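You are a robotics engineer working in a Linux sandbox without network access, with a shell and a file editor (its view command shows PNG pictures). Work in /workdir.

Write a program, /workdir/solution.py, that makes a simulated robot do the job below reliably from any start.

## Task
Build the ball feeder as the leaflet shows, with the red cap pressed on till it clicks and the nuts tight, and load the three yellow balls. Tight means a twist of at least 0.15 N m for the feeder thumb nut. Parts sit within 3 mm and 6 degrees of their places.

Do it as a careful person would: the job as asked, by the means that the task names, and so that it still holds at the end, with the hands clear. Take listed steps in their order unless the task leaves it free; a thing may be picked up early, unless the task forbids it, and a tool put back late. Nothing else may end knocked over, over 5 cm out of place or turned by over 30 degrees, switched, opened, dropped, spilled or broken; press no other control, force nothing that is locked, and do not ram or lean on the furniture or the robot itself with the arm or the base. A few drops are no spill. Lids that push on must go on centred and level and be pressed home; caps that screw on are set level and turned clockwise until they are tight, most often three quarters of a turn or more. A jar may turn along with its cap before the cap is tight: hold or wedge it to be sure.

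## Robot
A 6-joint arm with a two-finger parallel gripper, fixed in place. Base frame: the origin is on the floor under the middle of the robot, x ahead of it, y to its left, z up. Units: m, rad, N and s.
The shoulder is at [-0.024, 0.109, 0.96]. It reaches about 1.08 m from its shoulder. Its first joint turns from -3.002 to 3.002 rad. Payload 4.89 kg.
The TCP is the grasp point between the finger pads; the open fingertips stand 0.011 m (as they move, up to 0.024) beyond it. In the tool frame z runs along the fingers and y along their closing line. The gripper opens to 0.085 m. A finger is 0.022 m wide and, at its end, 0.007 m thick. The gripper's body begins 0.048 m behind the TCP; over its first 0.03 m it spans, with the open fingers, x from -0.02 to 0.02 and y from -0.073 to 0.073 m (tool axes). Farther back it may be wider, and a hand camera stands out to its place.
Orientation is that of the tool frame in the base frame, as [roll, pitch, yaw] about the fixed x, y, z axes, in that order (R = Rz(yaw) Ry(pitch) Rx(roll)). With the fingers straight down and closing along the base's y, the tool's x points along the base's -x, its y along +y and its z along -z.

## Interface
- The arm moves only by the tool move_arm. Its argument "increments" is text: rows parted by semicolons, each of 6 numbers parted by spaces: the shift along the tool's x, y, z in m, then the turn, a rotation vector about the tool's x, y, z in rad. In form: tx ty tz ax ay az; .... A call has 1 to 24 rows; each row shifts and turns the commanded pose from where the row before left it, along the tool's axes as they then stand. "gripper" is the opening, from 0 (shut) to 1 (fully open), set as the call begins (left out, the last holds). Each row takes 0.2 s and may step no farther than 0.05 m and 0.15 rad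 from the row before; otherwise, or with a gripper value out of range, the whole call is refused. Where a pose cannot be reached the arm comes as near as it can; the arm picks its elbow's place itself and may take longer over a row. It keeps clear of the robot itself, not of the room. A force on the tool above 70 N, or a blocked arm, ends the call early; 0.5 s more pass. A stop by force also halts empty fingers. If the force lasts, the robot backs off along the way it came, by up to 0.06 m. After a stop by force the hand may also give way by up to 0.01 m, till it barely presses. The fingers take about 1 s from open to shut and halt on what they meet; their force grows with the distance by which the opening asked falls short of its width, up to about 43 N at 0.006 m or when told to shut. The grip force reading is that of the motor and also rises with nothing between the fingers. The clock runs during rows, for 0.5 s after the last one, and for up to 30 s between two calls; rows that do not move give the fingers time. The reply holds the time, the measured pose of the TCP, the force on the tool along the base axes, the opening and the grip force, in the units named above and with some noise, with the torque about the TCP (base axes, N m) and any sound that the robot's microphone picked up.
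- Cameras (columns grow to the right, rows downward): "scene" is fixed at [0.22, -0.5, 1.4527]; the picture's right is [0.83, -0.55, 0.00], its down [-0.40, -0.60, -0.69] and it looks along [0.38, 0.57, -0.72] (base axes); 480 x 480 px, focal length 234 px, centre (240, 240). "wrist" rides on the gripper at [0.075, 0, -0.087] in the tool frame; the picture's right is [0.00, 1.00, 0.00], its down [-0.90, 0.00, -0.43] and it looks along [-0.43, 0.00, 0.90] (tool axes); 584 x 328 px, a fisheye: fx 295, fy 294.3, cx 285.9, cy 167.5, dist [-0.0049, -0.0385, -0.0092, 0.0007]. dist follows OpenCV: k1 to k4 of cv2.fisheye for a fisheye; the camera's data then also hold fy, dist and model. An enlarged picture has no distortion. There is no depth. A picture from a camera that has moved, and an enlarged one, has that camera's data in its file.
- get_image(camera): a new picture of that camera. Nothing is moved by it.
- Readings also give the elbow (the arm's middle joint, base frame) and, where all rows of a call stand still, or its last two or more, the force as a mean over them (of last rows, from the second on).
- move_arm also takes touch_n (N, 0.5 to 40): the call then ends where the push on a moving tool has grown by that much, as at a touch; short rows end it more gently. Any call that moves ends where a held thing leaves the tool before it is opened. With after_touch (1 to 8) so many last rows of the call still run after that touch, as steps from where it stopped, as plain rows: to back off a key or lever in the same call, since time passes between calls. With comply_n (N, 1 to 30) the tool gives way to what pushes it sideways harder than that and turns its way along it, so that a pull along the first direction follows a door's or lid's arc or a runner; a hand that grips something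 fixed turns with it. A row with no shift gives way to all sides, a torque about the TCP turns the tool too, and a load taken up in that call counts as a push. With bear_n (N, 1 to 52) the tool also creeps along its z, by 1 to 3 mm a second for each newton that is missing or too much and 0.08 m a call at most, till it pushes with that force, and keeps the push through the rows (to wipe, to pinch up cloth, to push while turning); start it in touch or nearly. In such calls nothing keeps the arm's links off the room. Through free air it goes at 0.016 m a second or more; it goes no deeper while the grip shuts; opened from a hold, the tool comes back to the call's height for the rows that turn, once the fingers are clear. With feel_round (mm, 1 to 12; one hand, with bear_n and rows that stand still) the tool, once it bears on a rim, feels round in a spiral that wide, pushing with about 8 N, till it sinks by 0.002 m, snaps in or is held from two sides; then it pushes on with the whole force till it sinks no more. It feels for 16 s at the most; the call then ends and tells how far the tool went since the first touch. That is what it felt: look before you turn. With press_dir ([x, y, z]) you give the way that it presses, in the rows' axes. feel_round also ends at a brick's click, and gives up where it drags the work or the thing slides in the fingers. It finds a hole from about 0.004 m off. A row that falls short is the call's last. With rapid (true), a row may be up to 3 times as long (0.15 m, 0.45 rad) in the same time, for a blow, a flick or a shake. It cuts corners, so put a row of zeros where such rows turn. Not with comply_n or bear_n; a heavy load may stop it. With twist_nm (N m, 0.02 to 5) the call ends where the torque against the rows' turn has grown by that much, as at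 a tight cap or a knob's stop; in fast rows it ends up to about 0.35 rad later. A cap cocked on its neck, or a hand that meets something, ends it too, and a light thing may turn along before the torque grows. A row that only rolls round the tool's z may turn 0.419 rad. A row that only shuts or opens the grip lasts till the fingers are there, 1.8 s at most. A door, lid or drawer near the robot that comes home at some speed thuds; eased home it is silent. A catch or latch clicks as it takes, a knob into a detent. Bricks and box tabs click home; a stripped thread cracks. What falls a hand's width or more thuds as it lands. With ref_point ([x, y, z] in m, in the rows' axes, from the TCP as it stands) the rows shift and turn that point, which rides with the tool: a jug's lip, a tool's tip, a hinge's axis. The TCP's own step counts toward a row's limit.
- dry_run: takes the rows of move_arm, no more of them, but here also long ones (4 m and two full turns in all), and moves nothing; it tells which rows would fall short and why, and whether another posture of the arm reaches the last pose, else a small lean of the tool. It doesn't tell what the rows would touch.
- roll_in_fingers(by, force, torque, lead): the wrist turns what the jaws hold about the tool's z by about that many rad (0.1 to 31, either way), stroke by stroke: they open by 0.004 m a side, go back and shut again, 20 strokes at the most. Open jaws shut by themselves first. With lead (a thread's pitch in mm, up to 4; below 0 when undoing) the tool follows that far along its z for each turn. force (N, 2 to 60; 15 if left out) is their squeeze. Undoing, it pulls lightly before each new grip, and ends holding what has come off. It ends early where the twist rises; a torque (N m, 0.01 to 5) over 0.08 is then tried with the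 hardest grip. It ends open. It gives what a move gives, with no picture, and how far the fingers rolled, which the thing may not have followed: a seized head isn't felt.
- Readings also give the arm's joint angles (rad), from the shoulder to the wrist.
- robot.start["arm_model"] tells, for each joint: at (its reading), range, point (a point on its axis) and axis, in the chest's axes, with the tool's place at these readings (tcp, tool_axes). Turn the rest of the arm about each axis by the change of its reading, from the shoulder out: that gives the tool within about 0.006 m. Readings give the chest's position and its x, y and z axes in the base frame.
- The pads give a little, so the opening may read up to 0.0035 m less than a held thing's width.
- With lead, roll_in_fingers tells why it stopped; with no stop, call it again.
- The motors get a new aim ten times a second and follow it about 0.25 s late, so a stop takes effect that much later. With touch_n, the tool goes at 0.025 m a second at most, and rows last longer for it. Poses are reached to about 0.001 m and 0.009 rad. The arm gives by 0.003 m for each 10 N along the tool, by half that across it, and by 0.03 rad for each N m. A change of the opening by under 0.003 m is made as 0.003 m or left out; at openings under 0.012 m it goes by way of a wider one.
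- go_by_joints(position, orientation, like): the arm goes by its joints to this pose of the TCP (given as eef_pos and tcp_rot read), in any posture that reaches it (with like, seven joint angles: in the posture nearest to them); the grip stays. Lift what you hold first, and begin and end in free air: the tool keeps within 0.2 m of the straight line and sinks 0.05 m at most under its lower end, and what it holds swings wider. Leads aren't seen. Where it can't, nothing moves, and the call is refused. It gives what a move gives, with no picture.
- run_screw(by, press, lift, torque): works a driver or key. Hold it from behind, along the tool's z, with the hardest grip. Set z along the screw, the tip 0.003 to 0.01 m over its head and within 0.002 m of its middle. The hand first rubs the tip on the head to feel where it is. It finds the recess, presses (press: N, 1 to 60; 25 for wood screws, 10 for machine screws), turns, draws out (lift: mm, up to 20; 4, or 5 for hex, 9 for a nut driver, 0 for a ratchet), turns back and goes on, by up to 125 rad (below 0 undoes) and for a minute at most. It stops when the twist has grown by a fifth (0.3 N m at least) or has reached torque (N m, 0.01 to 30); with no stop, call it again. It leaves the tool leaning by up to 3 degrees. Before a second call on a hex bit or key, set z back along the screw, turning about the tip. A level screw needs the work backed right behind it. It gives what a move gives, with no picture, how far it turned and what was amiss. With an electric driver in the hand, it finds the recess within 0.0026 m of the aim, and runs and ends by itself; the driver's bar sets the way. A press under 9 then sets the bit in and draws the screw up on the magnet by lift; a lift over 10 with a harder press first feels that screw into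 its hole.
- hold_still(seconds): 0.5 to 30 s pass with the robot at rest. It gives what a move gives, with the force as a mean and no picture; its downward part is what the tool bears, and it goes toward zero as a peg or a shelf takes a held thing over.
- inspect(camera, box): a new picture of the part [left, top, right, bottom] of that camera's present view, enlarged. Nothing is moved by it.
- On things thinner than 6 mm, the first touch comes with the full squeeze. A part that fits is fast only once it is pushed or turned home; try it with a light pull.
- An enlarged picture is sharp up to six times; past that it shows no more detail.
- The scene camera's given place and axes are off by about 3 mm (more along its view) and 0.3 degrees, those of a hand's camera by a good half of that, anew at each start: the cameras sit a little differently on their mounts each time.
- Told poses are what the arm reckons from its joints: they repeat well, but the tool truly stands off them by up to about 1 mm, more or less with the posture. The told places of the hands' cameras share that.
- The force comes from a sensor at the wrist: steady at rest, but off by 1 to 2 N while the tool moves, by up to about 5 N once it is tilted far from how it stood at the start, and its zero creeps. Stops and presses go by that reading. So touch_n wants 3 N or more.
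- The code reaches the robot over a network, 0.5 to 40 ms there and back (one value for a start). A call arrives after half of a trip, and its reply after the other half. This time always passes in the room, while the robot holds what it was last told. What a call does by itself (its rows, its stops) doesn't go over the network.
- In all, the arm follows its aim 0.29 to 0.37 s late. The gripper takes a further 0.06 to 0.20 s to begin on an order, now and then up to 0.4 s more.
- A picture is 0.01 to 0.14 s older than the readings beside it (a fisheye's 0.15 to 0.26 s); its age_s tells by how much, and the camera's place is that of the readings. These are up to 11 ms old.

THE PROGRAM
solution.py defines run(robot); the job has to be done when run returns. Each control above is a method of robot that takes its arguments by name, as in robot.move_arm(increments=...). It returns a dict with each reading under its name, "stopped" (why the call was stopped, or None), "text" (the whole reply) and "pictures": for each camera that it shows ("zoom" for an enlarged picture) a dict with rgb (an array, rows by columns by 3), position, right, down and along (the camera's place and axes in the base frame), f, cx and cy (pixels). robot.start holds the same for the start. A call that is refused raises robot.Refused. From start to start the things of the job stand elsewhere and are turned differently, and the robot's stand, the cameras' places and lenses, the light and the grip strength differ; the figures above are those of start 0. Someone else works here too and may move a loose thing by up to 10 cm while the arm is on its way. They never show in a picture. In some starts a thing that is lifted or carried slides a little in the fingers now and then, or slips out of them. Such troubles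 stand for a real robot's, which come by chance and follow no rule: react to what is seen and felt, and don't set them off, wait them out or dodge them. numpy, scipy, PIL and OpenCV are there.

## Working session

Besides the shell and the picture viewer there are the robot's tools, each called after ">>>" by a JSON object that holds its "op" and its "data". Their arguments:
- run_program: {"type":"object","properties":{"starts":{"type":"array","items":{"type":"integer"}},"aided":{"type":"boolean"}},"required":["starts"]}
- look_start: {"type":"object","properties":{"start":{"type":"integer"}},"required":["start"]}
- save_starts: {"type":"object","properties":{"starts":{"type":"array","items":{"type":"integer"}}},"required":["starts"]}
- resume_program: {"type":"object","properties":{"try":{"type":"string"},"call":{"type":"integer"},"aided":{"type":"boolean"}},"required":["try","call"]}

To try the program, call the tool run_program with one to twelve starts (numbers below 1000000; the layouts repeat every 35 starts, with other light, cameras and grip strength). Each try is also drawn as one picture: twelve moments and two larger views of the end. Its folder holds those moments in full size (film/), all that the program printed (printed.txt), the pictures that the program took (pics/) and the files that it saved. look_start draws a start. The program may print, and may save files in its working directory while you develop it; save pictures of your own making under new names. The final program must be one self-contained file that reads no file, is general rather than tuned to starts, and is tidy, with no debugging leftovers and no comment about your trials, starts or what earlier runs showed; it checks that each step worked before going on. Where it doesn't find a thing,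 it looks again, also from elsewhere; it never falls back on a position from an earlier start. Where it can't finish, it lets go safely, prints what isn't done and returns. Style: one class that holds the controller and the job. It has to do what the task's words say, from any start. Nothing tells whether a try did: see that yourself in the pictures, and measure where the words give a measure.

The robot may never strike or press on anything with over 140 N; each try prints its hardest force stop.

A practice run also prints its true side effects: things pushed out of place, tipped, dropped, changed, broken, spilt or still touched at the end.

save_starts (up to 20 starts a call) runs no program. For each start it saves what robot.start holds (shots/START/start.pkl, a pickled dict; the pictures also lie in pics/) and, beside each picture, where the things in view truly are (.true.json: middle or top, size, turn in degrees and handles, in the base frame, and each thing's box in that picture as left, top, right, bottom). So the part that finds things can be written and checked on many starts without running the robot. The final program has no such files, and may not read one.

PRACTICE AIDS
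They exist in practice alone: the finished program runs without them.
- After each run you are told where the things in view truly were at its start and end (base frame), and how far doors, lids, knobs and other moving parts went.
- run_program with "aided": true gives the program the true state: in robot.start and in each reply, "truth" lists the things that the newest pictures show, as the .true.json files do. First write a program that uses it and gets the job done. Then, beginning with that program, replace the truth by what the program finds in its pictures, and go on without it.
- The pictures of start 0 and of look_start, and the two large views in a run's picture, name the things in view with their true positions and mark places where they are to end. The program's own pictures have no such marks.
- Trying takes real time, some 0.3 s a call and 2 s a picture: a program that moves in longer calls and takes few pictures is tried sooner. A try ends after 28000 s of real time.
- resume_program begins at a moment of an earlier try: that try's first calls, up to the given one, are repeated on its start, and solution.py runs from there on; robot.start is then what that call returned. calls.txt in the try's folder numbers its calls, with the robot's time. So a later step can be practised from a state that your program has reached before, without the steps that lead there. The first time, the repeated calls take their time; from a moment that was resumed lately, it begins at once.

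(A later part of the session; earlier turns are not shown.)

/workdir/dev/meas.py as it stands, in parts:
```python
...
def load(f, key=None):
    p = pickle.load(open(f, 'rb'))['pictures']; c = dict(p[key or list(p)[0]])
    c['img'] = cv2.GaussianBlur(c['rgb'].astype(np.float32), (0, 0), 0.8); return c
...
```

```bash
cd /workdir && cat src/d_world.py
```

```text
    # ------------------------------------------------------------------ looking around

    def held_thing(self):
        return self.held and Record(part=self.held.part, pose=self.tool @ self.held.pose)

    def picture(self, points, margin=1.15):
        """An enlarged picture of the hand camera that frames these points."""
        lens = self.lens
        local = apply(inverse(self.tool @ self.eye), points)
        angle = np.arctan2(norm(local[:, :2], axis=1), local[:, 2])
        bent = angle * (1 + sum(k * angle ** (2 * n + 2) for n, k in enumerate(lens['dist'])))
        pixels = unit(local[:, :2]) * bent[:, None] * lens['f'] + [lens['cx'], lens['cy']]
        size = np.array(lens['rgb'].shape[1::-1], float)
        low, high = np.clip([pixels.min(0), pixels.max(0)], 0, size)
        half = float(np.clip((high - low).max() / 2 * margin, 55, size[1] / 2))
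        centre = np.clip((low + high) / 2, half, size - half)
        reply = self.robot.inspect(camera='wrist', box=[round(float(v), 1) for v in (*centre - half, *centre + half)])
        zoom = reply['pictures']['zoom']
        return self.view_of(zoom, min(1.0, norm(local.mean(0)) / zoom['f'] / (0.2 * MM)))

    def picture_of(self, *things):
        return self.picture(np.vstack([apply(t.pose, t.part.cloud) for t in things]), 1.25)

    def aim(self, point, distance, slant=0.0, swing=0.0, subject=None, inward=0.22):
        """Takes the open hand to where its camera sees the point from this distance; tells whether it could.

        The line of sight runs inward toward the fingers and is slanted to the side by the slant; the hand
        is turned from its heading by the swing. Places are preferred from which nothing hides the subject.
        """
        points = self.obstacles()
        others = [t for t in self.built + self.loose if subject and t is not subject and norm(self.middle(t) - point) < 0.2]
        heading = self.coordinates(self.tool)[5] + swing
        sight = np.array([-math.sin(inward), 0.0, math.cos(inward)])
        outward = np.cross(unit((point - self.shoulder) * [1, 1, 0]), UP)
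        options = [(abs(yaw) * 0.3 + lean * 2 + more * 12, yaw, lean, more, side)
                   for yaw in np.arange(-6, 7) * 0.5 for lean in (0, 0.12, 0.25, 0.4, 0.6)
                   for more in (0, 0.05, 0.1, 0.18) for side in ((1, -1) if slant else (0,))]
        best = Record(cost=math.inf)
        for cost, yaw, lean, more, side in sorted(options):
            attitude = turn(*outward * lean) @ turn(z=heading + yaw) @ turn(x=side * slant) @ DOWN
            pose = placed(attitude, point - attitude[:3, :3] @ (sight * (distance + more) + self.eye[:3, 3]))
            if cost < best.cost and self.reachable(pose, EASY_REACH) and self.gap(pose, 0.085, points) > 0.025:
                for other in others:
                    cost += 5 * self.hides(other.part, other.pose, apply(subject.pose, subject.part.cloud[::3]),
                                           (pose @ self.eye)[:3, 3]).mean()
                best = min(best, Record(cost=cost, pose=pose), key=lambda option: option.cost)
        if best.cost < math.inf:
            self.travel(best.pose, 0.085)
        return best.cost < math.inf

    def survey(self, point, distance, **how):
        """A view of the bench around the point, as wide as it gets clear of the fingers."""
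        self.aim(point, distance, **how)
        band = [(-math.sin(a), 0.0, math.cos(a)) for a in (-0.11, 0.52)]
        return self.picture(apply(self.tool, self.eye[:3, 3] + np.array(band)), 1.0)

    def scan(self, point, distance=0.4):
        """Looks at the bench around the point and brings the map of it up to date."""
        view = self.survey(np.r_[point[:2], self.bench + 0.02], distance)
        wanted = {step.name for step in STEPS[len(self.built) - 1:]} | {'ball ring'}
        found = self.spot(view, sorted(wanted))
        self.loose = [t for t in self.loose if self.visible(view, apply(t.pose, t.part.cloud), self.built).mean() < 0.9]
        for thing in self.loose:
            thing.view = None
        for thing in found:
            twins = [t for t in self.loose if t.part is thing.part
                     and norm(self.middle(t) - self.middle(thing)) < max(0.014, t.part.radius)]
            if not twins or thing.shown > 0.8:
                self.loose = [t for t in self.loose if not any(t is twin for twin in twins)] + [thing]
        self.map_clutter(view)
        self.map_boards(view)
        return view

    def map_clutter(self, view):
        """Notes what the view shows besides wood and known parts.

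        Paper behind the base is the leaflet, which stands tall, unless it is a light part's face; the rest is low.
        """
        scale = self.coarse_scale(view)
        foreign, paper, light = (self.coarse(layer, scale) for layer in (view.foreign, view.colours['paper'], view.light))
        sure = self.built + [t for t in self.loose if t.score > 2.75]
        known = cv2.dilate(self.cover(view, sure, scale, light.shape), np.ones((7, 7), np.uint8)) > 0
        rest = ndimage.binary_opening((foreign > 0.5) & ~known, np.ones((4, 4)))
        blobs, count = ndimage.label(rest)
        tall = np.r_[False, ndimage.sum(paper, blobs, range(1, count + 1)) > 500][blobs]
        feet = np.c_[self.clutter[:, :2], np.full(len(self.clutter), self.bench)]
        kept = [self.clutter[~self.in_frame(view, feet, 8)]]
        for mask, height, every in ((tall, 0.24, 5), (rest & ~tall, 0.03, 3)):
            for contour in cv2.findContours(mask.astype(np.uint8), cv2.RETR_EXTERNAL, cv2.CHAIN_APPROX_NONE)[0]:
                kept.append(self.on_plane(view, contour[::every, 0] / scale, self.bench) * [1, 1, 0] + height * UP)
        ring = np.hypot(*np.mgrid[-5:6, -5:6]).round() == 5
        glint = cv2.blur(light, (2, 2)) - ndimage.percentile_filter(light, 85, footprint=ring)
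        pegs = np.argwhere((glint > 0.17) & (glint == ndimage.maximum_filter(glint, 7)) & ~known & ~rest)[:, ::-1]
        for top in self.on_plane(view, pegs / scale, self.bench + 0.022):
            kept.append(top * [1, 1, 0] + MM * np.array([(3, 0, 23), (-3, 0, 23), (0, 3, 23), (0, -3, 23)]))
        self.clutter = np.vstack(kept)
        plates = np.vstack([apply(t.pose, t.part.cloud)[:, :2] for t in sure if t.part.size > 0.11])
        low = (self.clutter[:, 0] < self.middle(self.built[0])[0] + 0.05) | (cdist(self.clutter[:, :2], plates).min(1) < 0.012)
        self.clutter[low, 2] = np.minimum(self.clutter[low, 2], 0.03)

    def map_boards(self, view):
        """Notes a strip of board behind each straight edge between light wood and dark."""
        scale = self.coarse_scale(view)
        light = self.coarse(view.light, scale)
        wood = ndimage.binary_erosion(self.coarse(view.foreign, scale) < 0.5)
        edges = cv2.Canny(np.uint8(np.clip(170 + 100 * light, 0, 255)), 25, 45) * wood
        lines = cv2.HoughLinesP(edges, 1, math.pi / 360, 20, minLineLength=25, maxLineGap=30)
        self.boards = []
        for ends in [] if lines is None else lines.reshape(-1, 2, 2):
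            along = np.linspace(*ends, int(norm(ends[1] - ends[0])))
            across = unit(ends[1] - ends[0])[::-1] * [1, -1]
            sides = along + np.array([-9, -3, 3, 9])[:, None, None] * across
            tones = self.sample(light, sides)
            rise = np.where(self.sample(np.float32(wood), sides).min(0) > 0.5, tones[2:] - tones[:2], np.nan)
            rise = np.where(rise[0] * rise[1] > 0, np.minimum(*abs(rise)) * np.sign(rise[0]), 0 * rise[0])
            sign = np.sign(np.nansum(rise))
            good = np.flatnonzero(ndimage.binary_opening(sign * rise > 0.17, np.ones(3)))
            if len(good) > max(15, 0.5 * np.isfinite(rise).sum()):
                pixels = np.array([along[good[0]], along[good[-1]], along[good[0]] - sign * 9 * across])
                first, last, inner = self.on_plane(view, (pixels + 0.5) / scale - 0.5, self.bench + BOARD)[:, :2]
                inward = unit(last - first)[::-1] * [1, -1]
                self.boards.append((first, np.array([last - first, 0.05 * inward * np.sign(inward @ (inner - first))])))

    def ground(self, points):
        """The height of the bench, the base plate or, where it was scanned last, a board under each point."""
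        heights = np.full(len(points), self.bench)
        for corner, sides in self.boards:
            local = (points[:, :2] - corner) @ unit(sides).T
            heights[((local > -1.5 * MM) & (local < norm(sides, axis=1) + 1.5 * MM)).all(1)] = self.bench + BOARD
        heights[(abs(apply(inverse(self.built[0].pose), points)[:, :2]) < (0.097, 0.09)).all(1)] = self.bench + 0.012
        return heights

    def find_base(self):
        """Finds the base, with all that is built on it, and where the camera sits on its mount."""
        built = self.built or [Record(part=self.parts['base'], pose=np.eye(4))]
        stations = [self.middle(built[0])] * bool(self.built)
        stations += [np.r_[self.shoulder[:2] + r * np.array([math.cos(a), math.sin(a)]), self.bench]
                     for r in (0.62, 0.8, 0.45) for a in (0.25, -0.15, 0.65, -0.55, 1.05)]
        for _ in range(len(stations)):
            view = self.survey(stations.pop(0), 0.6)
            scale = self.coarse_scale(view)
            paint = self.coarse(view.colours['grey'], scale)
            best = Record(score=1.1, group=None)
            for guess in self.guesses(view, built[0].part, paint, scale):
                group = [Record(part=t.part, pose=guess.pose @ inverse(built[0].pose) @ t.pose) for t in built]
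                score = guess.merit + self.fit(group, [view], [0.01, 0.01, 0.01, 0.005, 0.005, 0.1], (12, 9, 6, 4, 2.5, 2))
                best = max(best, Record(score=score, group=group), key=lambda option: option.score)
            if best.group:
                self.built = best.group
                if self.measure_base():
                    return
        raise RuntimeError('the base is nowhere to be seen')

    def measure_base(self):
        """Fits the base and the camera's mount to views from several sides; tells whether they fit."""
        views = []
        for slant, swing in ((0, 0), (0.5, 0), (0, 2.1), (0.5, 0), (0, 2.1)):
            self.aim(self.middle(self.built[0]) + 0.03 * UP, 0.36, slant, swing)
            views.append(self.picture(apply(self.built[0].pose, self.built[0].part.cloud), 1.05))
            share = self.fit(self.built, views, [0.01, 0.01, 0.01, 0.005, 0.005, 0.05], (20, 12, 7, 4, 2.5, 2),
                             calibrate=len(views) > 1)
            if share < 0.4:
                return False
        self.bench = self.built[0].pose[2, 3]
        return True

    def search(self, name):
        """Scans the bench, from the base outward, until a part of this name turns up."""
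        self.strays.add(name)
        for distance in (0.55, 0.42):
            for x, y in ((0, -0.28), (0, 0.28), (0, 0), (0.17, -0.28), (-0.17, -0.28), (0.17, 0.28), (-0.17, 0.28),
                         (-0.17, 0), (0.17, 0), (0, -0.55), (0, 0.55), (0.17, -0.55), (0.17, 0.55)):
                self.scan(self.middle(self.built[0]) + [x, y, 0], distance)
                if any(t.part.name == name and not self.doubted(t) for t in self.loose):
                    return
            self.doubts = []
        if not any(t.part.name == name for t in self.loose):
            raise RuntimeError(f'no {name} is to be seen')

    def doubted(self, thing):
        return sum(name == thing.part.name and norm(place - self.middle(thing)) < 0.015 for name, place in self.doubts)

    def find(self, name, near=None):
        """Looks at the likeliest loose part of this name afresh, from two sides, and returns it."""
        def likeliest():
            options = [t for t in self.loose if t.part.name == name]
            if near is not None:
                return min(options, key=lambda t: norm(self.middle(t) - near), default=None)
            return max(options, default=None,
                       key=lambda t: t.score - self.doubted(t) + 0.3 * (tilt_of(t.pose) < 0.3))

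        for _ in range(6):
            thing = likeliest()
            if thing is None or self.doubted(thing) > 1:
                self.search(name)
                thing = likeliest()
            place = self.middle(thing)
            first = self.scan(place)
            thing = min((t for t in self.loose if t.part.name == name and t.view is first),
                        key=lambda t: norm(self.middle(t) - place) + 0.2 * self.doubted(t), default=None)
            if thing is None or not self.aim(self.middle(thing), 0.27, 0.5, self.endwise(thing), thing):
                self.doubts.append((name, place))
                continue
            second = self.picture(self.middle(thing) + thing.part.size / 2 * np.vstack([np.eye(3), -np.eye(3)]), 1.4)
            if self.triangulate(thing, (first, second)):
                thing.score = max(thing.score, 3.0)
                mask = self.cover(first, [thing], self.coarse_scale(first), thing.mask.shape)
                self.loose = [t for t in self.loose if t is thing or t.view is not first or mask[t.mask > 0].mean() < 0.5]
                self.map_clutter(first)
                return thing
            self.doubts.append((name, self.middle(thing)))
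        raise RuntimeError(f'no {name} could be made out')

    def endwise(self, thing):
        """The swing of the hand after which a slanted view shows an end of a lying part whose ends differ."""
        x, y, z = thing.pose[:3, 2]
        if abs(z) > 0.7 or thing.part.reversible:
            return 0.0
        return math.remainder(math.atan2(-x, y) - self.coordinates(self.tool)[5], math.pi)

    def outlined(self, thing, views):
        """The few poses of a spotted part, at any slant, at which its silhouette best matches both views."""
        part, middle, play = thing.part, self.middle(thing), 12
        if part.folds:
            attitudes = [turn(*tilt * np.array([math.cos(a), math.sin(a)])) @ rival for rival in thing.rivals
                         for tilt in (0, 0.3) for a in np.arange(0, 6 if tilt else 1) * math.tau / 6]
        else:
            tilts = np.radians(range(0, 1 if 'ball' in part.name else 91 if part.reversible else 181, 15))
            attitudes = [turn(z=a) @ turn(y=tilt) for tilt in tilts
                         for a in np.linspace(0, math.tau, 1 + round(27 * math.sin(tilt)), endpoint=False)]
        scales = [self.coarse_scale(view) for view in views]
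        colour = 'black' if part.inlays else part.colour
        paints = [self.coarse(view.colours[colour], scale) for view, scale in zip(views, scales)]
        options = []
        for attitude in attitudes:
            trial = Record(part=part, pose=placed(attitude, middle) @ shift(*-part.centre), merit=0.0)
            planes, eyes = [], [self.camera(view)[:3, 3] for view in views]
            for view, scale, paint, eye in zip(views, scales, paints, eyes):
                kernel, corner = self.stencil(view, trial, scale, part.inlays)
                window = cv2.warpAffine(paint, np.c_[np.eye(2), play - corner], np.add(kernel.shape[::-1], 2 * play))
                _, merit, _, at = cv2.minMaxLoc(cv2.matchTemplate(window, kernel, cv2.TM_CCORR))
                ray = unit(self.on_plane(view, self.project(view, middle) + (np.array(at) - play) / scale, middle[2]) - eye)
                planes.append(np.eye(3) - np.outer(ray, ray))
                trial.merit += merit
            point = np.linalg.solve(sum(planes), sum(plane @ eye for plane, eye in zip(planes, eyes)))
            trial.merit -= 60 * norm(planes[0] @ (point - eyes[0]))
            trial.pose = shift(*point - middle) @ trial.pose
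            options.append(trial)
        chosen = []
        for trial in sorted(options, key=lambda option: -option.merit):
            changes = [inverse(pose) @ trial.pose for pose in chosen]
            if len(chosen) < 10 and all((norm(turn_of(c)) if part.folds else tilt_of(c)) > 0.28 for c in changes):
                chosen.append(trial.pose)
        return chosen

    def triangulate(self, thing, views):
        """Settles a spotted part's stance and pose from two views; tells whether it is what it seemed."""
        part = thing.part
        sights = [unit(self.middle(thing) - self.camera(view)[:3, 3]) for view in views]
        poses = self.outlined(thing, views)
        depths = np.arange(-0.03, 0.016, 0.001)
        for rival in thing.rivals:
            clouds = apply(rival, part.cloud) + depths[:, None, None] * sights[0]
            match = self.sample(views[1].colours[part.colour], self.project(views[1], clouds)).mean(1)
            poses.append(shift(*np.average(depths, weights=np.maximum(match - match.max() + 0.03, 0)) * sights[0]) @ rival)
        best = self.best_fit(part, poses, views)
        if not part.reversible and not part.folds:
            best = self.best_fit(part, [best.pose, self.upended(part, best.pose)], views, best)
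        thing.pose, thing.likeness = best.pose, best.score
        for level in (0.0, BOARD):
            if abs(best.foot - level) < 0.003 and abs(math.sin(2 * tilt_of(best.pose))) < 0.01:
                thing.pose = shift(*sum(sights) * (level - best.foot) / sum(sights)[2]) @ best.pose
        blend = np.mean([self.blends_in(view, thing) for view in views])
        return best.score - 3 * max(0.0, blend - 0.12) > (1.9 if best.foot < 0.011 else part.proof + 0.6)

    def best_fit(self, part, poses, views, *rivals):
        """Fits the part to the views from each pose, as it is and at rest, and returns the one most like them."""
        options = []
        for pose in poses:
            free = Record(part=part, pose=pose, score=0.0)
            self.fit([free], views, [0.004] * 3 + [0.25] * 3, (14, 9, 6, 4, 2.5, 2), behind=self.built)
            options.append(free)
            for rest in (0, math.pi / 2, math.pi):
                if abs(tilt_of(free.pose) - rest) < 0.16:
                    options.append(Record(part=part, pose=self.levelled(free, rest), score=0.2 if part.size < 0.03 else 0.05))
                    spin = 0.2 if rest == math.pi / 2 and part.folds else 1e-4
                    self.fit(options[-1:], views, [0.004] * 3 + [spin, spin, 0.2], (4, 2.5, 2), behind=self.built)
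        for option in options:
            option.foot = apply(option.pose, part.skin)[:, 2].min() - part.pitch / 2 - self.bench
            option.score += (np.mean([self.likeness(view, option, self.built) for view in views])
                             + 0.04 * (tilt_of(option.pose) < 0.4) - 100 * max(0.0, -option.foot - 0.002))
        return max(*options, *rivals, key=lambda option: option.score)

    @staticmethod
    def upended(part, pose):
        return pose @ shift(z=part.height) @ turn(y=math.pi)

    def levelled(self, thing, tilt):
        """The thing's pose, turned about its middle to exactly this tilt."""
        hinge = unit(np.cross(UP, thing.pose[:3, 2]))
        attitude = turn(*hinge * (tilt - tilt_of(thing.pose))) @ thing.pose
        return placed(attitude, self.middle(thing)) @ shift(*-thing.part.centre)
```

```bash
cd /workdir && ls runs | tail -20; grep -n -B8 -A3 "MISHAP the fingers did not close on the ball\|MISHAP the ball slipped" runs/03[0-2]*/log.txt | cut -c1-270 | head -90
```

```text
030_start119
030_start123
030_start124
030_start45
031_start140
031_start142
031_start146
031_start149
031_start152
031_start153
031_start156
031_start157
032_start155
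032_start160
032_start161
032_start163
032_start165
032_start166
032_start167
032_start168
runs/030_start45/log.txt-651-  fit confirm ball view 541 share 1.00 like 2.92 moved [-0.28  0.28 -0.  ] [-0.  0. -0.] 
runs/030_start45/log.txt-652-   #542 t1440 move  n=1 p=[ 770.7 -305.8  825. ] F=[-0.2, -0.1, 0.3] M=[0.0, -0.02, 0.02] w=50.0 g=0  
runs/030_start45/log.txt-653-   #543 t1441 move  n=1 p=[ 771.5 -304.9  825.1] F=[0.0, -0.1, 0.3] M=[-0.01, 0.0, 0.02] w=50.0 g=0  
runs/030_start45/log.txt-654-  align 2 calls, miss [ 0.12 -0.47  0.13] [-1.02 -2.34  3.21]
runs/030_start45/log.txt-655-   #544 t1444 move {'touch_n': 4} n=12 p=[ 771.6 -305.5  785.2] F=[-0.6, 0.1, 0.2] M=[-0.03, -0.09, 0.01] w=50.0 g=0  
runs/030_start45/log.txt-656-   #545 t1446 move {'gripper': 0.44} n=2 p=[ 771.6 -305.5  785.2] F=[-0.7, 0.2, 0.1] M=[-0.06, -0.1, 0.01] w=38.8 g=1 stopped in row 2: the held thing left the tool; the commanded pose is now the measured one 
runs/030_start45/log.txt-657-   #546 t1448 move  n=5 p=[ 771.7 -305.1  809.7] F=[-0.5, 0.1, -0.2] M=[-0.04, -0.07, -0.02] w=37.2 g=0  
runs/030_start45/log.txt-658-   #547 t1450 move  n=4 p=[ 771.7 -305.1  836.6] F=[-0.9, 0.4, -0.5] M=[-0.09, -0.13, -0.02] w=37.2 g=0  
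runs/030_start45/log.txt:659:MISHAP the ball slipped out of the fingers
runs/030_start45/log.txt-660-   #549 t1452 move  n=8 p=[ 771.7 -305.5  922.3] F=[-0.2, 0.2, -0.5] M=[-0.04, -0.03, -0.01] w=37.2 g=0  
runs/030_start45/log.txt-661-STEP 18 ball after call 549 wall 2975
runs/030_start45/log.txt-662-   #550 t1453 move  n=1 p=[ 771.6 -305.6  942. ] F=[-1.0, 0.3, -0.2] M=[-0.06, -0.14, -0.01] w=37.2 g=0  
--
runs/031_start149/log.txt-645-   #531 t1373 move {'gripper': 0.59} n=9 p=[ 747.7 -193.6  874.6] F=[0.1, -1.3, 0.6] M=[0.18, 0.01, -0.01] w=49.9 g=0  
runs/031_start149/log.txt-646-   #532 t1377 move {'touch_n': 5} n=13 p=[ 747.7 -193.7  825.8] F=[-0.3, -1.0, 1.1] M=[0.13, -0.03, 0.01] w=49.9 g=0  
runs/031_start149/log.txt-647-  fit confirm ball view 533 share 1.00 like 2.90 moved [ 0.09  0.14 -0.  ] [-0. -0. -0.] 
runs/031_start149/log.txt-648-  align 0 calls, miss [-0.01 -0.14 -0.26] [-3.11  1.8   1.99]
runs/031_start149/log.txt-649-   #534 t1380 move {'touch_n': 4} n=12 p=[ 747.4 -193.5  785.5] F=[-0.3, -1.0, 0.3] M=[0.14, -0.04, 0.01] w=49.9 g=0  
runs/031_start149/log.txt-650-   #535 t1381 move {'gripper': 0.44} n=2 p=[ 747.4 -193.4  785.5] F=[-0.2, -1.1, 0.5] M=[0.15, -0.02, 0.0] w=38.9 g=1 stopped in row 2: the held thing left the tool; the commanded pose is now the measured one 
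runs/031_start149/log.txt-651-   #536 t1384 move  n=5 p=[ 747.2 -193.5  810.1] F=[-0.1, -0.9, -0.5] M=[0.11, -0.02, 0.0] w=37.2 g=0  
runs/031_start149/log.txt-652-   #537 t1385 move  n=5 p=[ 747.5 -193.3  846.8] F=[0.1, -0.6, -0.1] M=[0.07, 0.01, -0.01] w=37.2 g=0  
runs/031_start149/log.txt:653:MISHAP the ball slipped out of the fingers
runs/031_start149/log.txt-654-   #539 t1388 move  n=8 p=[ 747.6 -193.7  922.9] F=[-0.5, -1.0, 0.2] M=[0.14, -0.06, -0.01] w=37.2 g=0  
runs/031_start149/log.txt-655-STEP 17 ball after call 539 wall 2635
runs/031_start149/log.txt-656-   #540 t1388 move  n=1 p=[ 747.  -194.   945.6] F=[-0.2, -1.3, -0.1] M=[0.17, -0.01, -0.02] w=37.2 g=0  
--
runs/032_start160/log.txt-642-   #521 t1393 move {'touch_n': 5} n=13 p=[ 791.7 -232.6  826.6] F=[0.6, 0.4, -0.9] M=[-0.05, 0.06, -0.01] w=50.0 g=0  
runs/032_start160/log.txt-643-  fit confirm ball view 522 share 1.00 like 2.87 moved [-0.32  0.35 -0.  ] [-0.  0. -0.] 
runs/032_start160/log.txt-644-   #523 t1394 move  n=1 p=[ 793.4 -231.5  826.8] F=[-0.5, 0.4, -0.9] M=[-0.08, -0.09, -0.01] w=50.0 g=0  
runs/032_start160/log.txt-645-  align 1 calls, miss [ 0.16 -0.75 -0.93] [ 1.38 -0.8   1.99]
runs/032_start160/log.txt-646-   #524 t1397 move {'touch_n': 4} n=12 p=[ 793.7 -231.5  786.9] F=[0.6, 0.4, -0.8] M=[-0.06, 0.05, -0.01] w=50.0 g=0  
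runs/032_start160/log.txt-647-   #525 t1398 move {'gripper': 0.44} n=2 p=[ 793.7 -231.5  786.9] F=[0.4, 0.4, -1.0] M=[-0.06, 0.01, -0.01] w=44.6 g=1 stopped in row 2: the held thing left the tool; the commanded pose is now the measured one 
runs/032_start160/log.txt-648-   #526 t1400 move {'gripper': 0.59} n=2 p=[ 793.7 -231.6  787. ] F=[0.5, 0.3, -0.8] M=[-0.05, 0.03, -0.01] w=49.7 g=0  
runs/032_start160/log.txt-649-   #527 t1401 move  n=4 p=[ 793.1 -231.3  826.8] F=[0.0, 0.6, -1.7] M=[-0.09, -0.02, -0.01] w=49.7 g=0  
runs/032_start160/log.txt:650:MISHAP the fingers did not close on the ball
runs/032_start160/log.txt-651-   #528 t1404 move  n=9 p=[ 793.3 -231.3  922.2] F=[-0.4, 0.9, -1.8] M=[-0.14, -0.09, -0.02] w=49.7 g=0  
runs/032_start160/log.txt-652-STEP 17 ball after call 528 wall 2525
runs/032_start160/log.txt-653-   #529 t1405 move  n=2 p=[ 793.4 -231.2  951.1] F=[-0.3, 0.7, -1.0] M=[-0.11, -0.05, -0.02] w=49.7 g=0  
--
runs/032_start166/log.txt-796-   #645 t1662 move {'touch_n': 5} n=13 p=[ 846.1 -240.7  827.5] F=[-0.2, 0.2, 0.1] M=[-0.04, -0.06, 0.01] w=49.9 g=0  
runs/032_start166/log.txt-797-  fit confirm ball view 646 share 1.00 like 2.91 moved [-0.14  0.07 -0.  ] [0. 0. 0.] 
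runs/032_start166/log.txt-798-   #647 t1663 move  n=1 p=[ 845.  -240.1  825.4] F=[0.0, 0.0, 0.3] M=[-0.01, -0.05, 0.01] w=49.9 g=0  
runs/032_start166/log.txt-799-  align 1 calls, miss [ 0.25  0.06 -0.01] [-0.12 -2.04 -3.19]
runs/032_start166/log.txt-800-   #648 t1666 move {'touch_n': 4} n=12 p=[ 845.2 -240.3  785.9] F=[-0.2, -0.2, 0.5] M=[0.02, -0.07, 0.03] w=49.9 g=0  
runs/032_start166/log.txt-801-   #649 t1668 move {'gripper': 0.44} n=2 p=[ 845.2 -240.3  785.9] F=[-0.2, -0.2, 0.6] M=[0.0, -0.07, 0.02] w=46.4 g=0  
runs/032_start166/log.txt-802-   #650 t1669 move {'gripper': 0.59} n=2 p=[ 845.2 -240.3  785.9] F=[-0.2, 0.0, 0.7] M=[-0.01, -0.07, 0.01] w=50.4 g=0  
runs/032_start166/log.txt-803-   #651 t1671 move  n=4 p=[ 845.1 -240.1  825.7] F=[0.1, -0.3, -0.4] M=[0.04, -0.03, -0.02] w=50.4 g=0  
runs/032_start166/log.txt:804:MISHAP the fingers did not close on the ball
runs/032_start166/log.txt-805-   #652 t1673 move  n=9 p=[ 845.2 -239.9  921.8] F=[0.5, -0.1, 0.0] M=[0.01, 0.03, -0.03] w=50.4 g=0  
runs/032_start166/log.txt-806-STEP 19 ball after call 652 wall 3091
runs/032_start166/log.txt-807-   #653 t1674 move  n=2 p=[ 845.2 -240.   950. ] F=[-0.1, -0.2, -0.4] M=[0.02, -0.06, -0.02] w=50.4 g=0  
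```

```bash
cd /workdir && grep -h -A2 "'gripper': 0.44}" runs/03[0-2]*/log.txt | grep -v '^--' | sed -E 's/.* w=([0-9.]+) g=([0-9-]+) *(.{0,45}).*/\1 \2 \3/' | paste - - - | sort | cut -c1-170 | awk '{print}' | head -90; sed -n 655,690p runs/030_start45/log.txt | cut -c1-220
```

```text
37.2 2 	37.2 2 	37.2 3 
37.2 3 	37.2 3 	37.2 2 
37.3 2 	37.3 2 	37.3 3 
37.4 2 	37.4 2 	37.4 2 
37.4 3 	37.4 2 	37.4 2 
37.5 2 	37.5 2 	37.5 3 
37.5 2 	37.5 2 	37.5 3 
37.6 2 	37.6 2 	37.6 2 
37.6 2 	37.6 2 	37.6 2 
37.6 2 	37.6 2 	37.6 2 
37.6 2 	37.6 2 	37.6 2 
37.6 2 	37.6 2 	37.6 2 
37.6 2 	37.6 2 	37.6 3 
37.6 2 	37.6 3 	37.6 2 
37.7 2 	37.7 2 	37.7 2 
37.7 2 	37.7 2 	37.7 2 
37.7 2 	37.7 2 	37.7 2 
37.8 1 	37.8 1 	37.8 1 
37.8 1 	37.8 1 	37.8 2 
37.8 1 	37.8 2 	37.8 2 
37.8 1 	37.8 2 	37.8 2 
37.8 2 	37.8 1 	37.8 1 
37.8 2 	37.8 1 	37.8 2 
37.8 2 	37.8 2 	37.8 2 
37.8 2 	37.8 2 	37.8 2 
38.0 1 	38.0 1 	38.0 1 
38.0 1 	38.0 1 	38.0 2 
38.0 1 	38.0 2 	38.0 1 
38.0 1 	38.0 2 	38.0 2 
38.0 2 	38.0 1 	38.0 1 
38.0 2 	38.0 1 	38.0 1 
38.0 2 	38.0 1 	38.0 2 
38.0 2 	38.0 2 	38.0 1 
38.0 2 	38.0 2 	38.0 1 
38.0 2 	38.0 2 	38.0 2 
38.0 2 	38.0 2 	38.0 2 
38.0 2 	38.4 2 	38.4 1 
38.1 1 	38.1 1 	38.1 1 
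38.1 2 	38.1 1 	38.1 2 
38.2 2 	38.2 1 	38.2 2 
38.2 2 	38.2 1 	38.2 2 
38.2 2 	38.2 2 	38.2 1 
38.2 2 	38.2 2 	38.2 1 
38.2 2 	38.2 2 	38.2 1 
38.3 2 	38.3 1 	38.3 2 
38.3 2 	38.3 2 	38.3 1 
38.4 1 	38.4 2 	38.4 1 
38.4 1 	38.4 2 	38.4 2 
38.4 1 stopped in row 2: the held thing left the too	38.4 1 	38.4 1 
38.4 2 	38.4 2 	38.4 1 
38.4 2 	38.4 2 	38.4 2 
38.4 2 	38.4 2 	38.4 2 
38.5 1 	38.5 1 	38.5 1 
38.5 1 	38.5 1 	38.5 1 
38.5 1 	38.5 2 	38.5 2 
38.5 2 	38.5 1 	38.5 1 
38.5 2 	38.5 1 	38.5 1 
38.5 2 	38.5 1 	38.5 1 
38.5 2 	38.5 1 	38.5 2 
38.5 2 	38.5 2 	38.5 2 
38.7 2 stopped in row 2: the held thing left the too	38.4 1 	38.4 1 
38.7 2 stopped in row 2: the held thing left the too	38.5 1 	38.5 1 
38.8 1 stopped in row 2: the held thing left the too	37.2 0 	37.2 0 
38.9 0 stopped in row 2: the held thing left the too	38.3 1 	38.3 1 
38.9 1 stopped in row 2: the held thing left the too	37.2 0 	37.2 0 
38.9 3 stopped in row 2: the held thing left the too	38.4 2 	38.4 2 
39.2 1 stopped in row 2: the held thing left the too	38.4 1 	38.4 1 
44.6 1 stopped in row 2: the held thing left the too	49.7 0 	49.7 0 
46.4 0 	50.4 0 	50.4 0 
   #544 t1444 move {'touch_n': 4} n=12 p=[ 771.6 -305.5  785.2] F=[-0.6, 0.1, 0.2] M=[-0.03, -0.09, 0.01] w=50.0 g=0  
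   #545 t1446 move {'gripper': 0.44} n=2 p=[ 771.6 -305.5  785.2] F=[-0.7, 0.2, 0.1] M=[-0.06, -0.1, 0.01] w=38.8 g=1 stopped in row 2: the held thing left the tool; the commanded pose is now the measured one 
   #546 t1448 move  n=5 p=[ 771.7 -305.1  809.7] F=[-0.5, 0.1, -0.2] M=[-0.04, -0.07, -0.02] w=37.2 g=0  
   #547 t1450 move  n=4 p=[ 771.7 -305.1  836.6] F=[-0.9, 0.4, -0.5] M=[-0.09, -0.13, -0.02] w=37.2 g=0  
MISHAP the ball slipped out of the fingers
   #549 t1452 move  n=8 p=[ 771.7 -305.5  922.3] F=[-0.2, 0.2, -0.5] M=[-0.04, -0.03, -0.01] w=37.2 g=0  
STEP 18 ball after call 549 wall 2975
   #550 t1453 move  n=1 p=[ 771.6 -305.6  942. ] F=[-1.0, 0.3, -0.2] M=[-0.06, -0.14, -0.01] w=37.2 g=0  
   #551 t1455 move {'gripper': 1.0} n=10 p=[ 656.9 -295.4 1062.3] F=[0.1, 0.1, -0.1] M=[-0.02, 0.01, -0.01] w=85.2 g=0  
  scan 552 0.3s ball 3.82, ball 3.76, ball ring 3.43, ball ring 3.35, ball ring 3.23
   #553 t1458 move {'gripper': 1.0} n=9 p=[ 662.  -206.5  922.4] F=[-1.7, 1.0, -1.2] M=[-0.21, -0.21, 0.1] w=85.2 g=0  
  tri ball True view 554 mid [ 666.81 -293.46  767.84] foot 8.2 tilt 0.0 like 2.92 views 552 554 0.2s
  takes ball {} 529 2.4s
  plan ball 0.2s cost 0.66 width 40 play 10 firm 1.00 low 23.0 take [ 0. -0.  0.] put [ 0.05 -0.03 18.6 ] to tilt 0
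   #555 t1462 move  n=1 p=[ 661.7 -206.7  933.7] F=[-1.7, 0.1, -2.0] M=[-0.14, -0.23, 0.1] w=85.2 g=0  
   #556 t1464 move {'gripper': 0.59} n=7 p=[ 667.1 -292.7  875. ] F=[-0.6, 0.1, 0.0] M=[-0.05, -0.08, 0.01] w=50.4 g=0  
   #557 t1468 move {'touch_n': 5} n=13 p=[ 666.9 -292.7  825.7] F=[-0.7, 0.0, 0.0] M=[-0.03, -0.1, 0.01] w=50.4 g=0  
  fit confirm ball view 558 share 1.00 like 2.93 moved [-0.27  0.2  -0.  ] [ 0.  0. -0.] 
  align 0 calls, miss [-0.32 -0.6  -0.47] [-1.6  -2.    3.59]
   #559 t1471 move {'touch_n': 4} n=12 p=[ 667.3 -292.9  786.4] F=[-0.7, -0.1, -0.3] M=[-0.01, -0.1, 0.02] w=50.4 g=0  
   #560 t1472 move {'gripper': 0.44} n=2 p=[ 667.3 -292.9  786.4] F=[-0.6, -0.1, -0.1] M=[-0.01, -0.09, 0.02] w=38.0 g=2  
   #561 t1474 move  n=5 p=[ 667.4 -292.9  810.7] F=[-0.8, 0.0, -0.7] M=[-0.01, -0.12, -0.02] w=38.0 g=1  
   #562 t1475 move  n=4 p=[ 667.  -292.9  838.9] F=[-0.5, 0.0, -0.8] M=[-0.02, -0.06, -0.01] w=38.0 g=1  
  inhand ball view 563 like 1.66 moved [0. 0. 0.] [-0.  0.  0.] True 0.1s
   #564 t1480 move  n=22 p=[ 696.5  111.3 1016.1] F=[-0.3, -0.2, 0.1] M=[0.0, -0.05, 0.01] w=38.0 g=2  
  inhand ball view 565 like 1.65 moved [0. 0. 0.] [-0.  0.  0.] True 0.0s
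  fit check_base base view 566 share 0.78  moved [ 0.29 -0.07  0.16] [0.   0.   0.03] 
   #567 t1482 move {'touch_n': 5} n=3 p=[ 696.4  111.2 1008.7] F=[-0.5, -0.1, 0.8] M=[-0.02, -0.08, 0.01] w=38.0 g=2  
   #568 t1483 move  n=1 p=[ 694.3  110.5 1007.6] F=[-0.1, -0.2, 0.3] M=[0.01, -0.02, 0.0] w=38.0 g=1  
   #569 t1484 move  n=1 p=[ 693.8  111.3 1007.6] F=[0.0, -0.1, 0.2] M=[0.0, -0.01, 0.0] w=38.0 g=1  
  align 2 calls, miss [ 0.15 -0.1  -0.46] [-4.8  -2.39  4.04]
   #570 t1487 move {'touch_n': 7} n=11 p=[693.7 111.4 990.1] F=[-0.4, 1.0, 0.0] M=[-0.15, -0.06, 0.01] w=38.0 g=2  
  lower left -0.0
   #571 t1488 move {'gripper': 0.59} n=2 p=[693.7 111.4 990.1] F=[-0.2, 0.7, -0.1] M=[-0.11, -0.03, 0.0] w=50.0 g=0  
   #572 t1490 move  n=6 p=[ 693.7  111.5 1028.5] F=[-1.0, 0.3, -0.8] M=[-0.06, -0.14, -0.02] w=50.0 g=0  
   #573 t1491 move  n=1 p=[ 693.6  111.5 1031.4] F=[-0.2, 0.2, -0.1] M=[-0.05, -0.03, -0.01] w=50.0 g=0  
```

```bash
cd /workdir && python3 - <<'E'
import pickle, cv2, numpy as np
ims=[]
for f in ['runs/030_start45/v541.pkl','runs/030_start45/v548.pkl','runs/030_start45/v552.pkl','runs/031_start149/v533.pkl','runs/031_start149/v538.pkl']:
    try:
        d=pickle.load(open(f,'rb'))
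    except Exception as e:
        print(f,e); continue
    im=cv2.imdecode(d['png'],1)[...,::-1]
    ims.append(cv2.resize(im,(380,380)))
cv2.imwrite('dev/ballcheck.png',np.hstack(ims))
E
sed -n 656,675p runs/031_start149/log.txt | cut -c1-200
```

```text
   #540 t1388 move  n=1 p=[ 747.  -194.   945.6] F=[-0.2, -1.3, -0.1] M=[0.17, -0.01, -0.02] w=37.2 g=0  
   #541 t1391 move {'gripper': 1.0} n=9 p=[ 810.3 -184.3 1062.4] F=[-0.4, -1.2, 0.3] M=[0.16, -0.06, -0.01] w=85.2 g=0  
  scan 542 0.2s ball 3.85, ball 3.80, ball ring 2.72
   #543 t1393 move {'gripper': 1.0} n=9 p=[ 878.3 -125.2  922.8] F=[1.3, 0.6, 3.8] M=[0.12, 0.02, -0.07] w=85.2 g=0  
  tri ball True view 544 mid [ 821.41 -189.77  768.15] foot 8.2 tilt 0.0 like 2.90 views 542 544 0.2s
  takes ball {} 387 2.0s
  plan ball 0.2s cost 0.58 width 40 play 10 firm 1.00 low 23.0 take [  0.  -0. -30.] put [ -0.01   0.14 -75.67] to tilt 0
   #545 t1397 move  n=1 p=[ 878.2 -125.   934. ] F=[1.6, 0.7, 2.5] M=[0.04, 0.07, -0.11] w=85.2 g=0  
   #546 t1399 move {'gripper': 0.59} n=7 p=[ 821.1 -189.8  875.6] F=[0.3, -1.4, 0.5] M=[0.19, 0.06, -0.01] w=50.4 g=0  
   #547 t1402 move {'touch_n': 5} n=13 p=[ 821.7 -190.2  825.6] F=[-0.2, -0.5, 1.3] M=[0.08, -0.01, 0.0] w=50.4 g=0  
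  fit confirm ball view 548 share 1.00 like 2.88 moved [ 0.22  0.1  -0.  ] [ 0. -0. -0.] 
  align 0 calls, miss [-0.11  0.46 -0.06] [-3.11  1.8   4.99]
   #549 t1405 move {'touch_n': 4} n=12 p=[ 821.5 -190.3  786.5] F=[-0.3, -0.7, 0.7] M=[0.09, -0.05, -0.01] w=50.4 g=0  
   #550 t1406 move {'gripper': 0.44} n=2 p=[ 821.5 -190.3  786.5] F=[-0.2, -1.0, 0.9] M=[0.13, -0.02, 0.01] w=38.4 g=2  
   #551 t1408 move  n=5 p=[ 821.2 -190.   811.4] F=[-0.1, -1.2, -0.2] M=[0.15, -0.02, -0.01] w=38.4 g=2  
   #552 t1409 move  n=5 p=[ 821.3 -190.2  848.7] F=[-0.2, -1.2, 0.3] M=[0.17, -0.03, -0.02] w=38.4 g=2  
  inhand ball view 553 like 1.50 moved [0. 0. 0.] [ 0. -0.  0.] True 0.0s
   #554 t1414 move  n=20 p=[ 786.6  166.4 1017.5] F=[-0.5, -1.0, 0.9] M=[0.12, -0.06, -0.01] w=38.4 g=2  
  inhand ball view 555 like 1.08 moved [0. 0. 0.] [ 0. -0.  0.] True 0.0s
  fit check_base base view 556 share 0.74  moved [ 0.15 -0.06 -0.06] [-0.    0.    0.11] 
```

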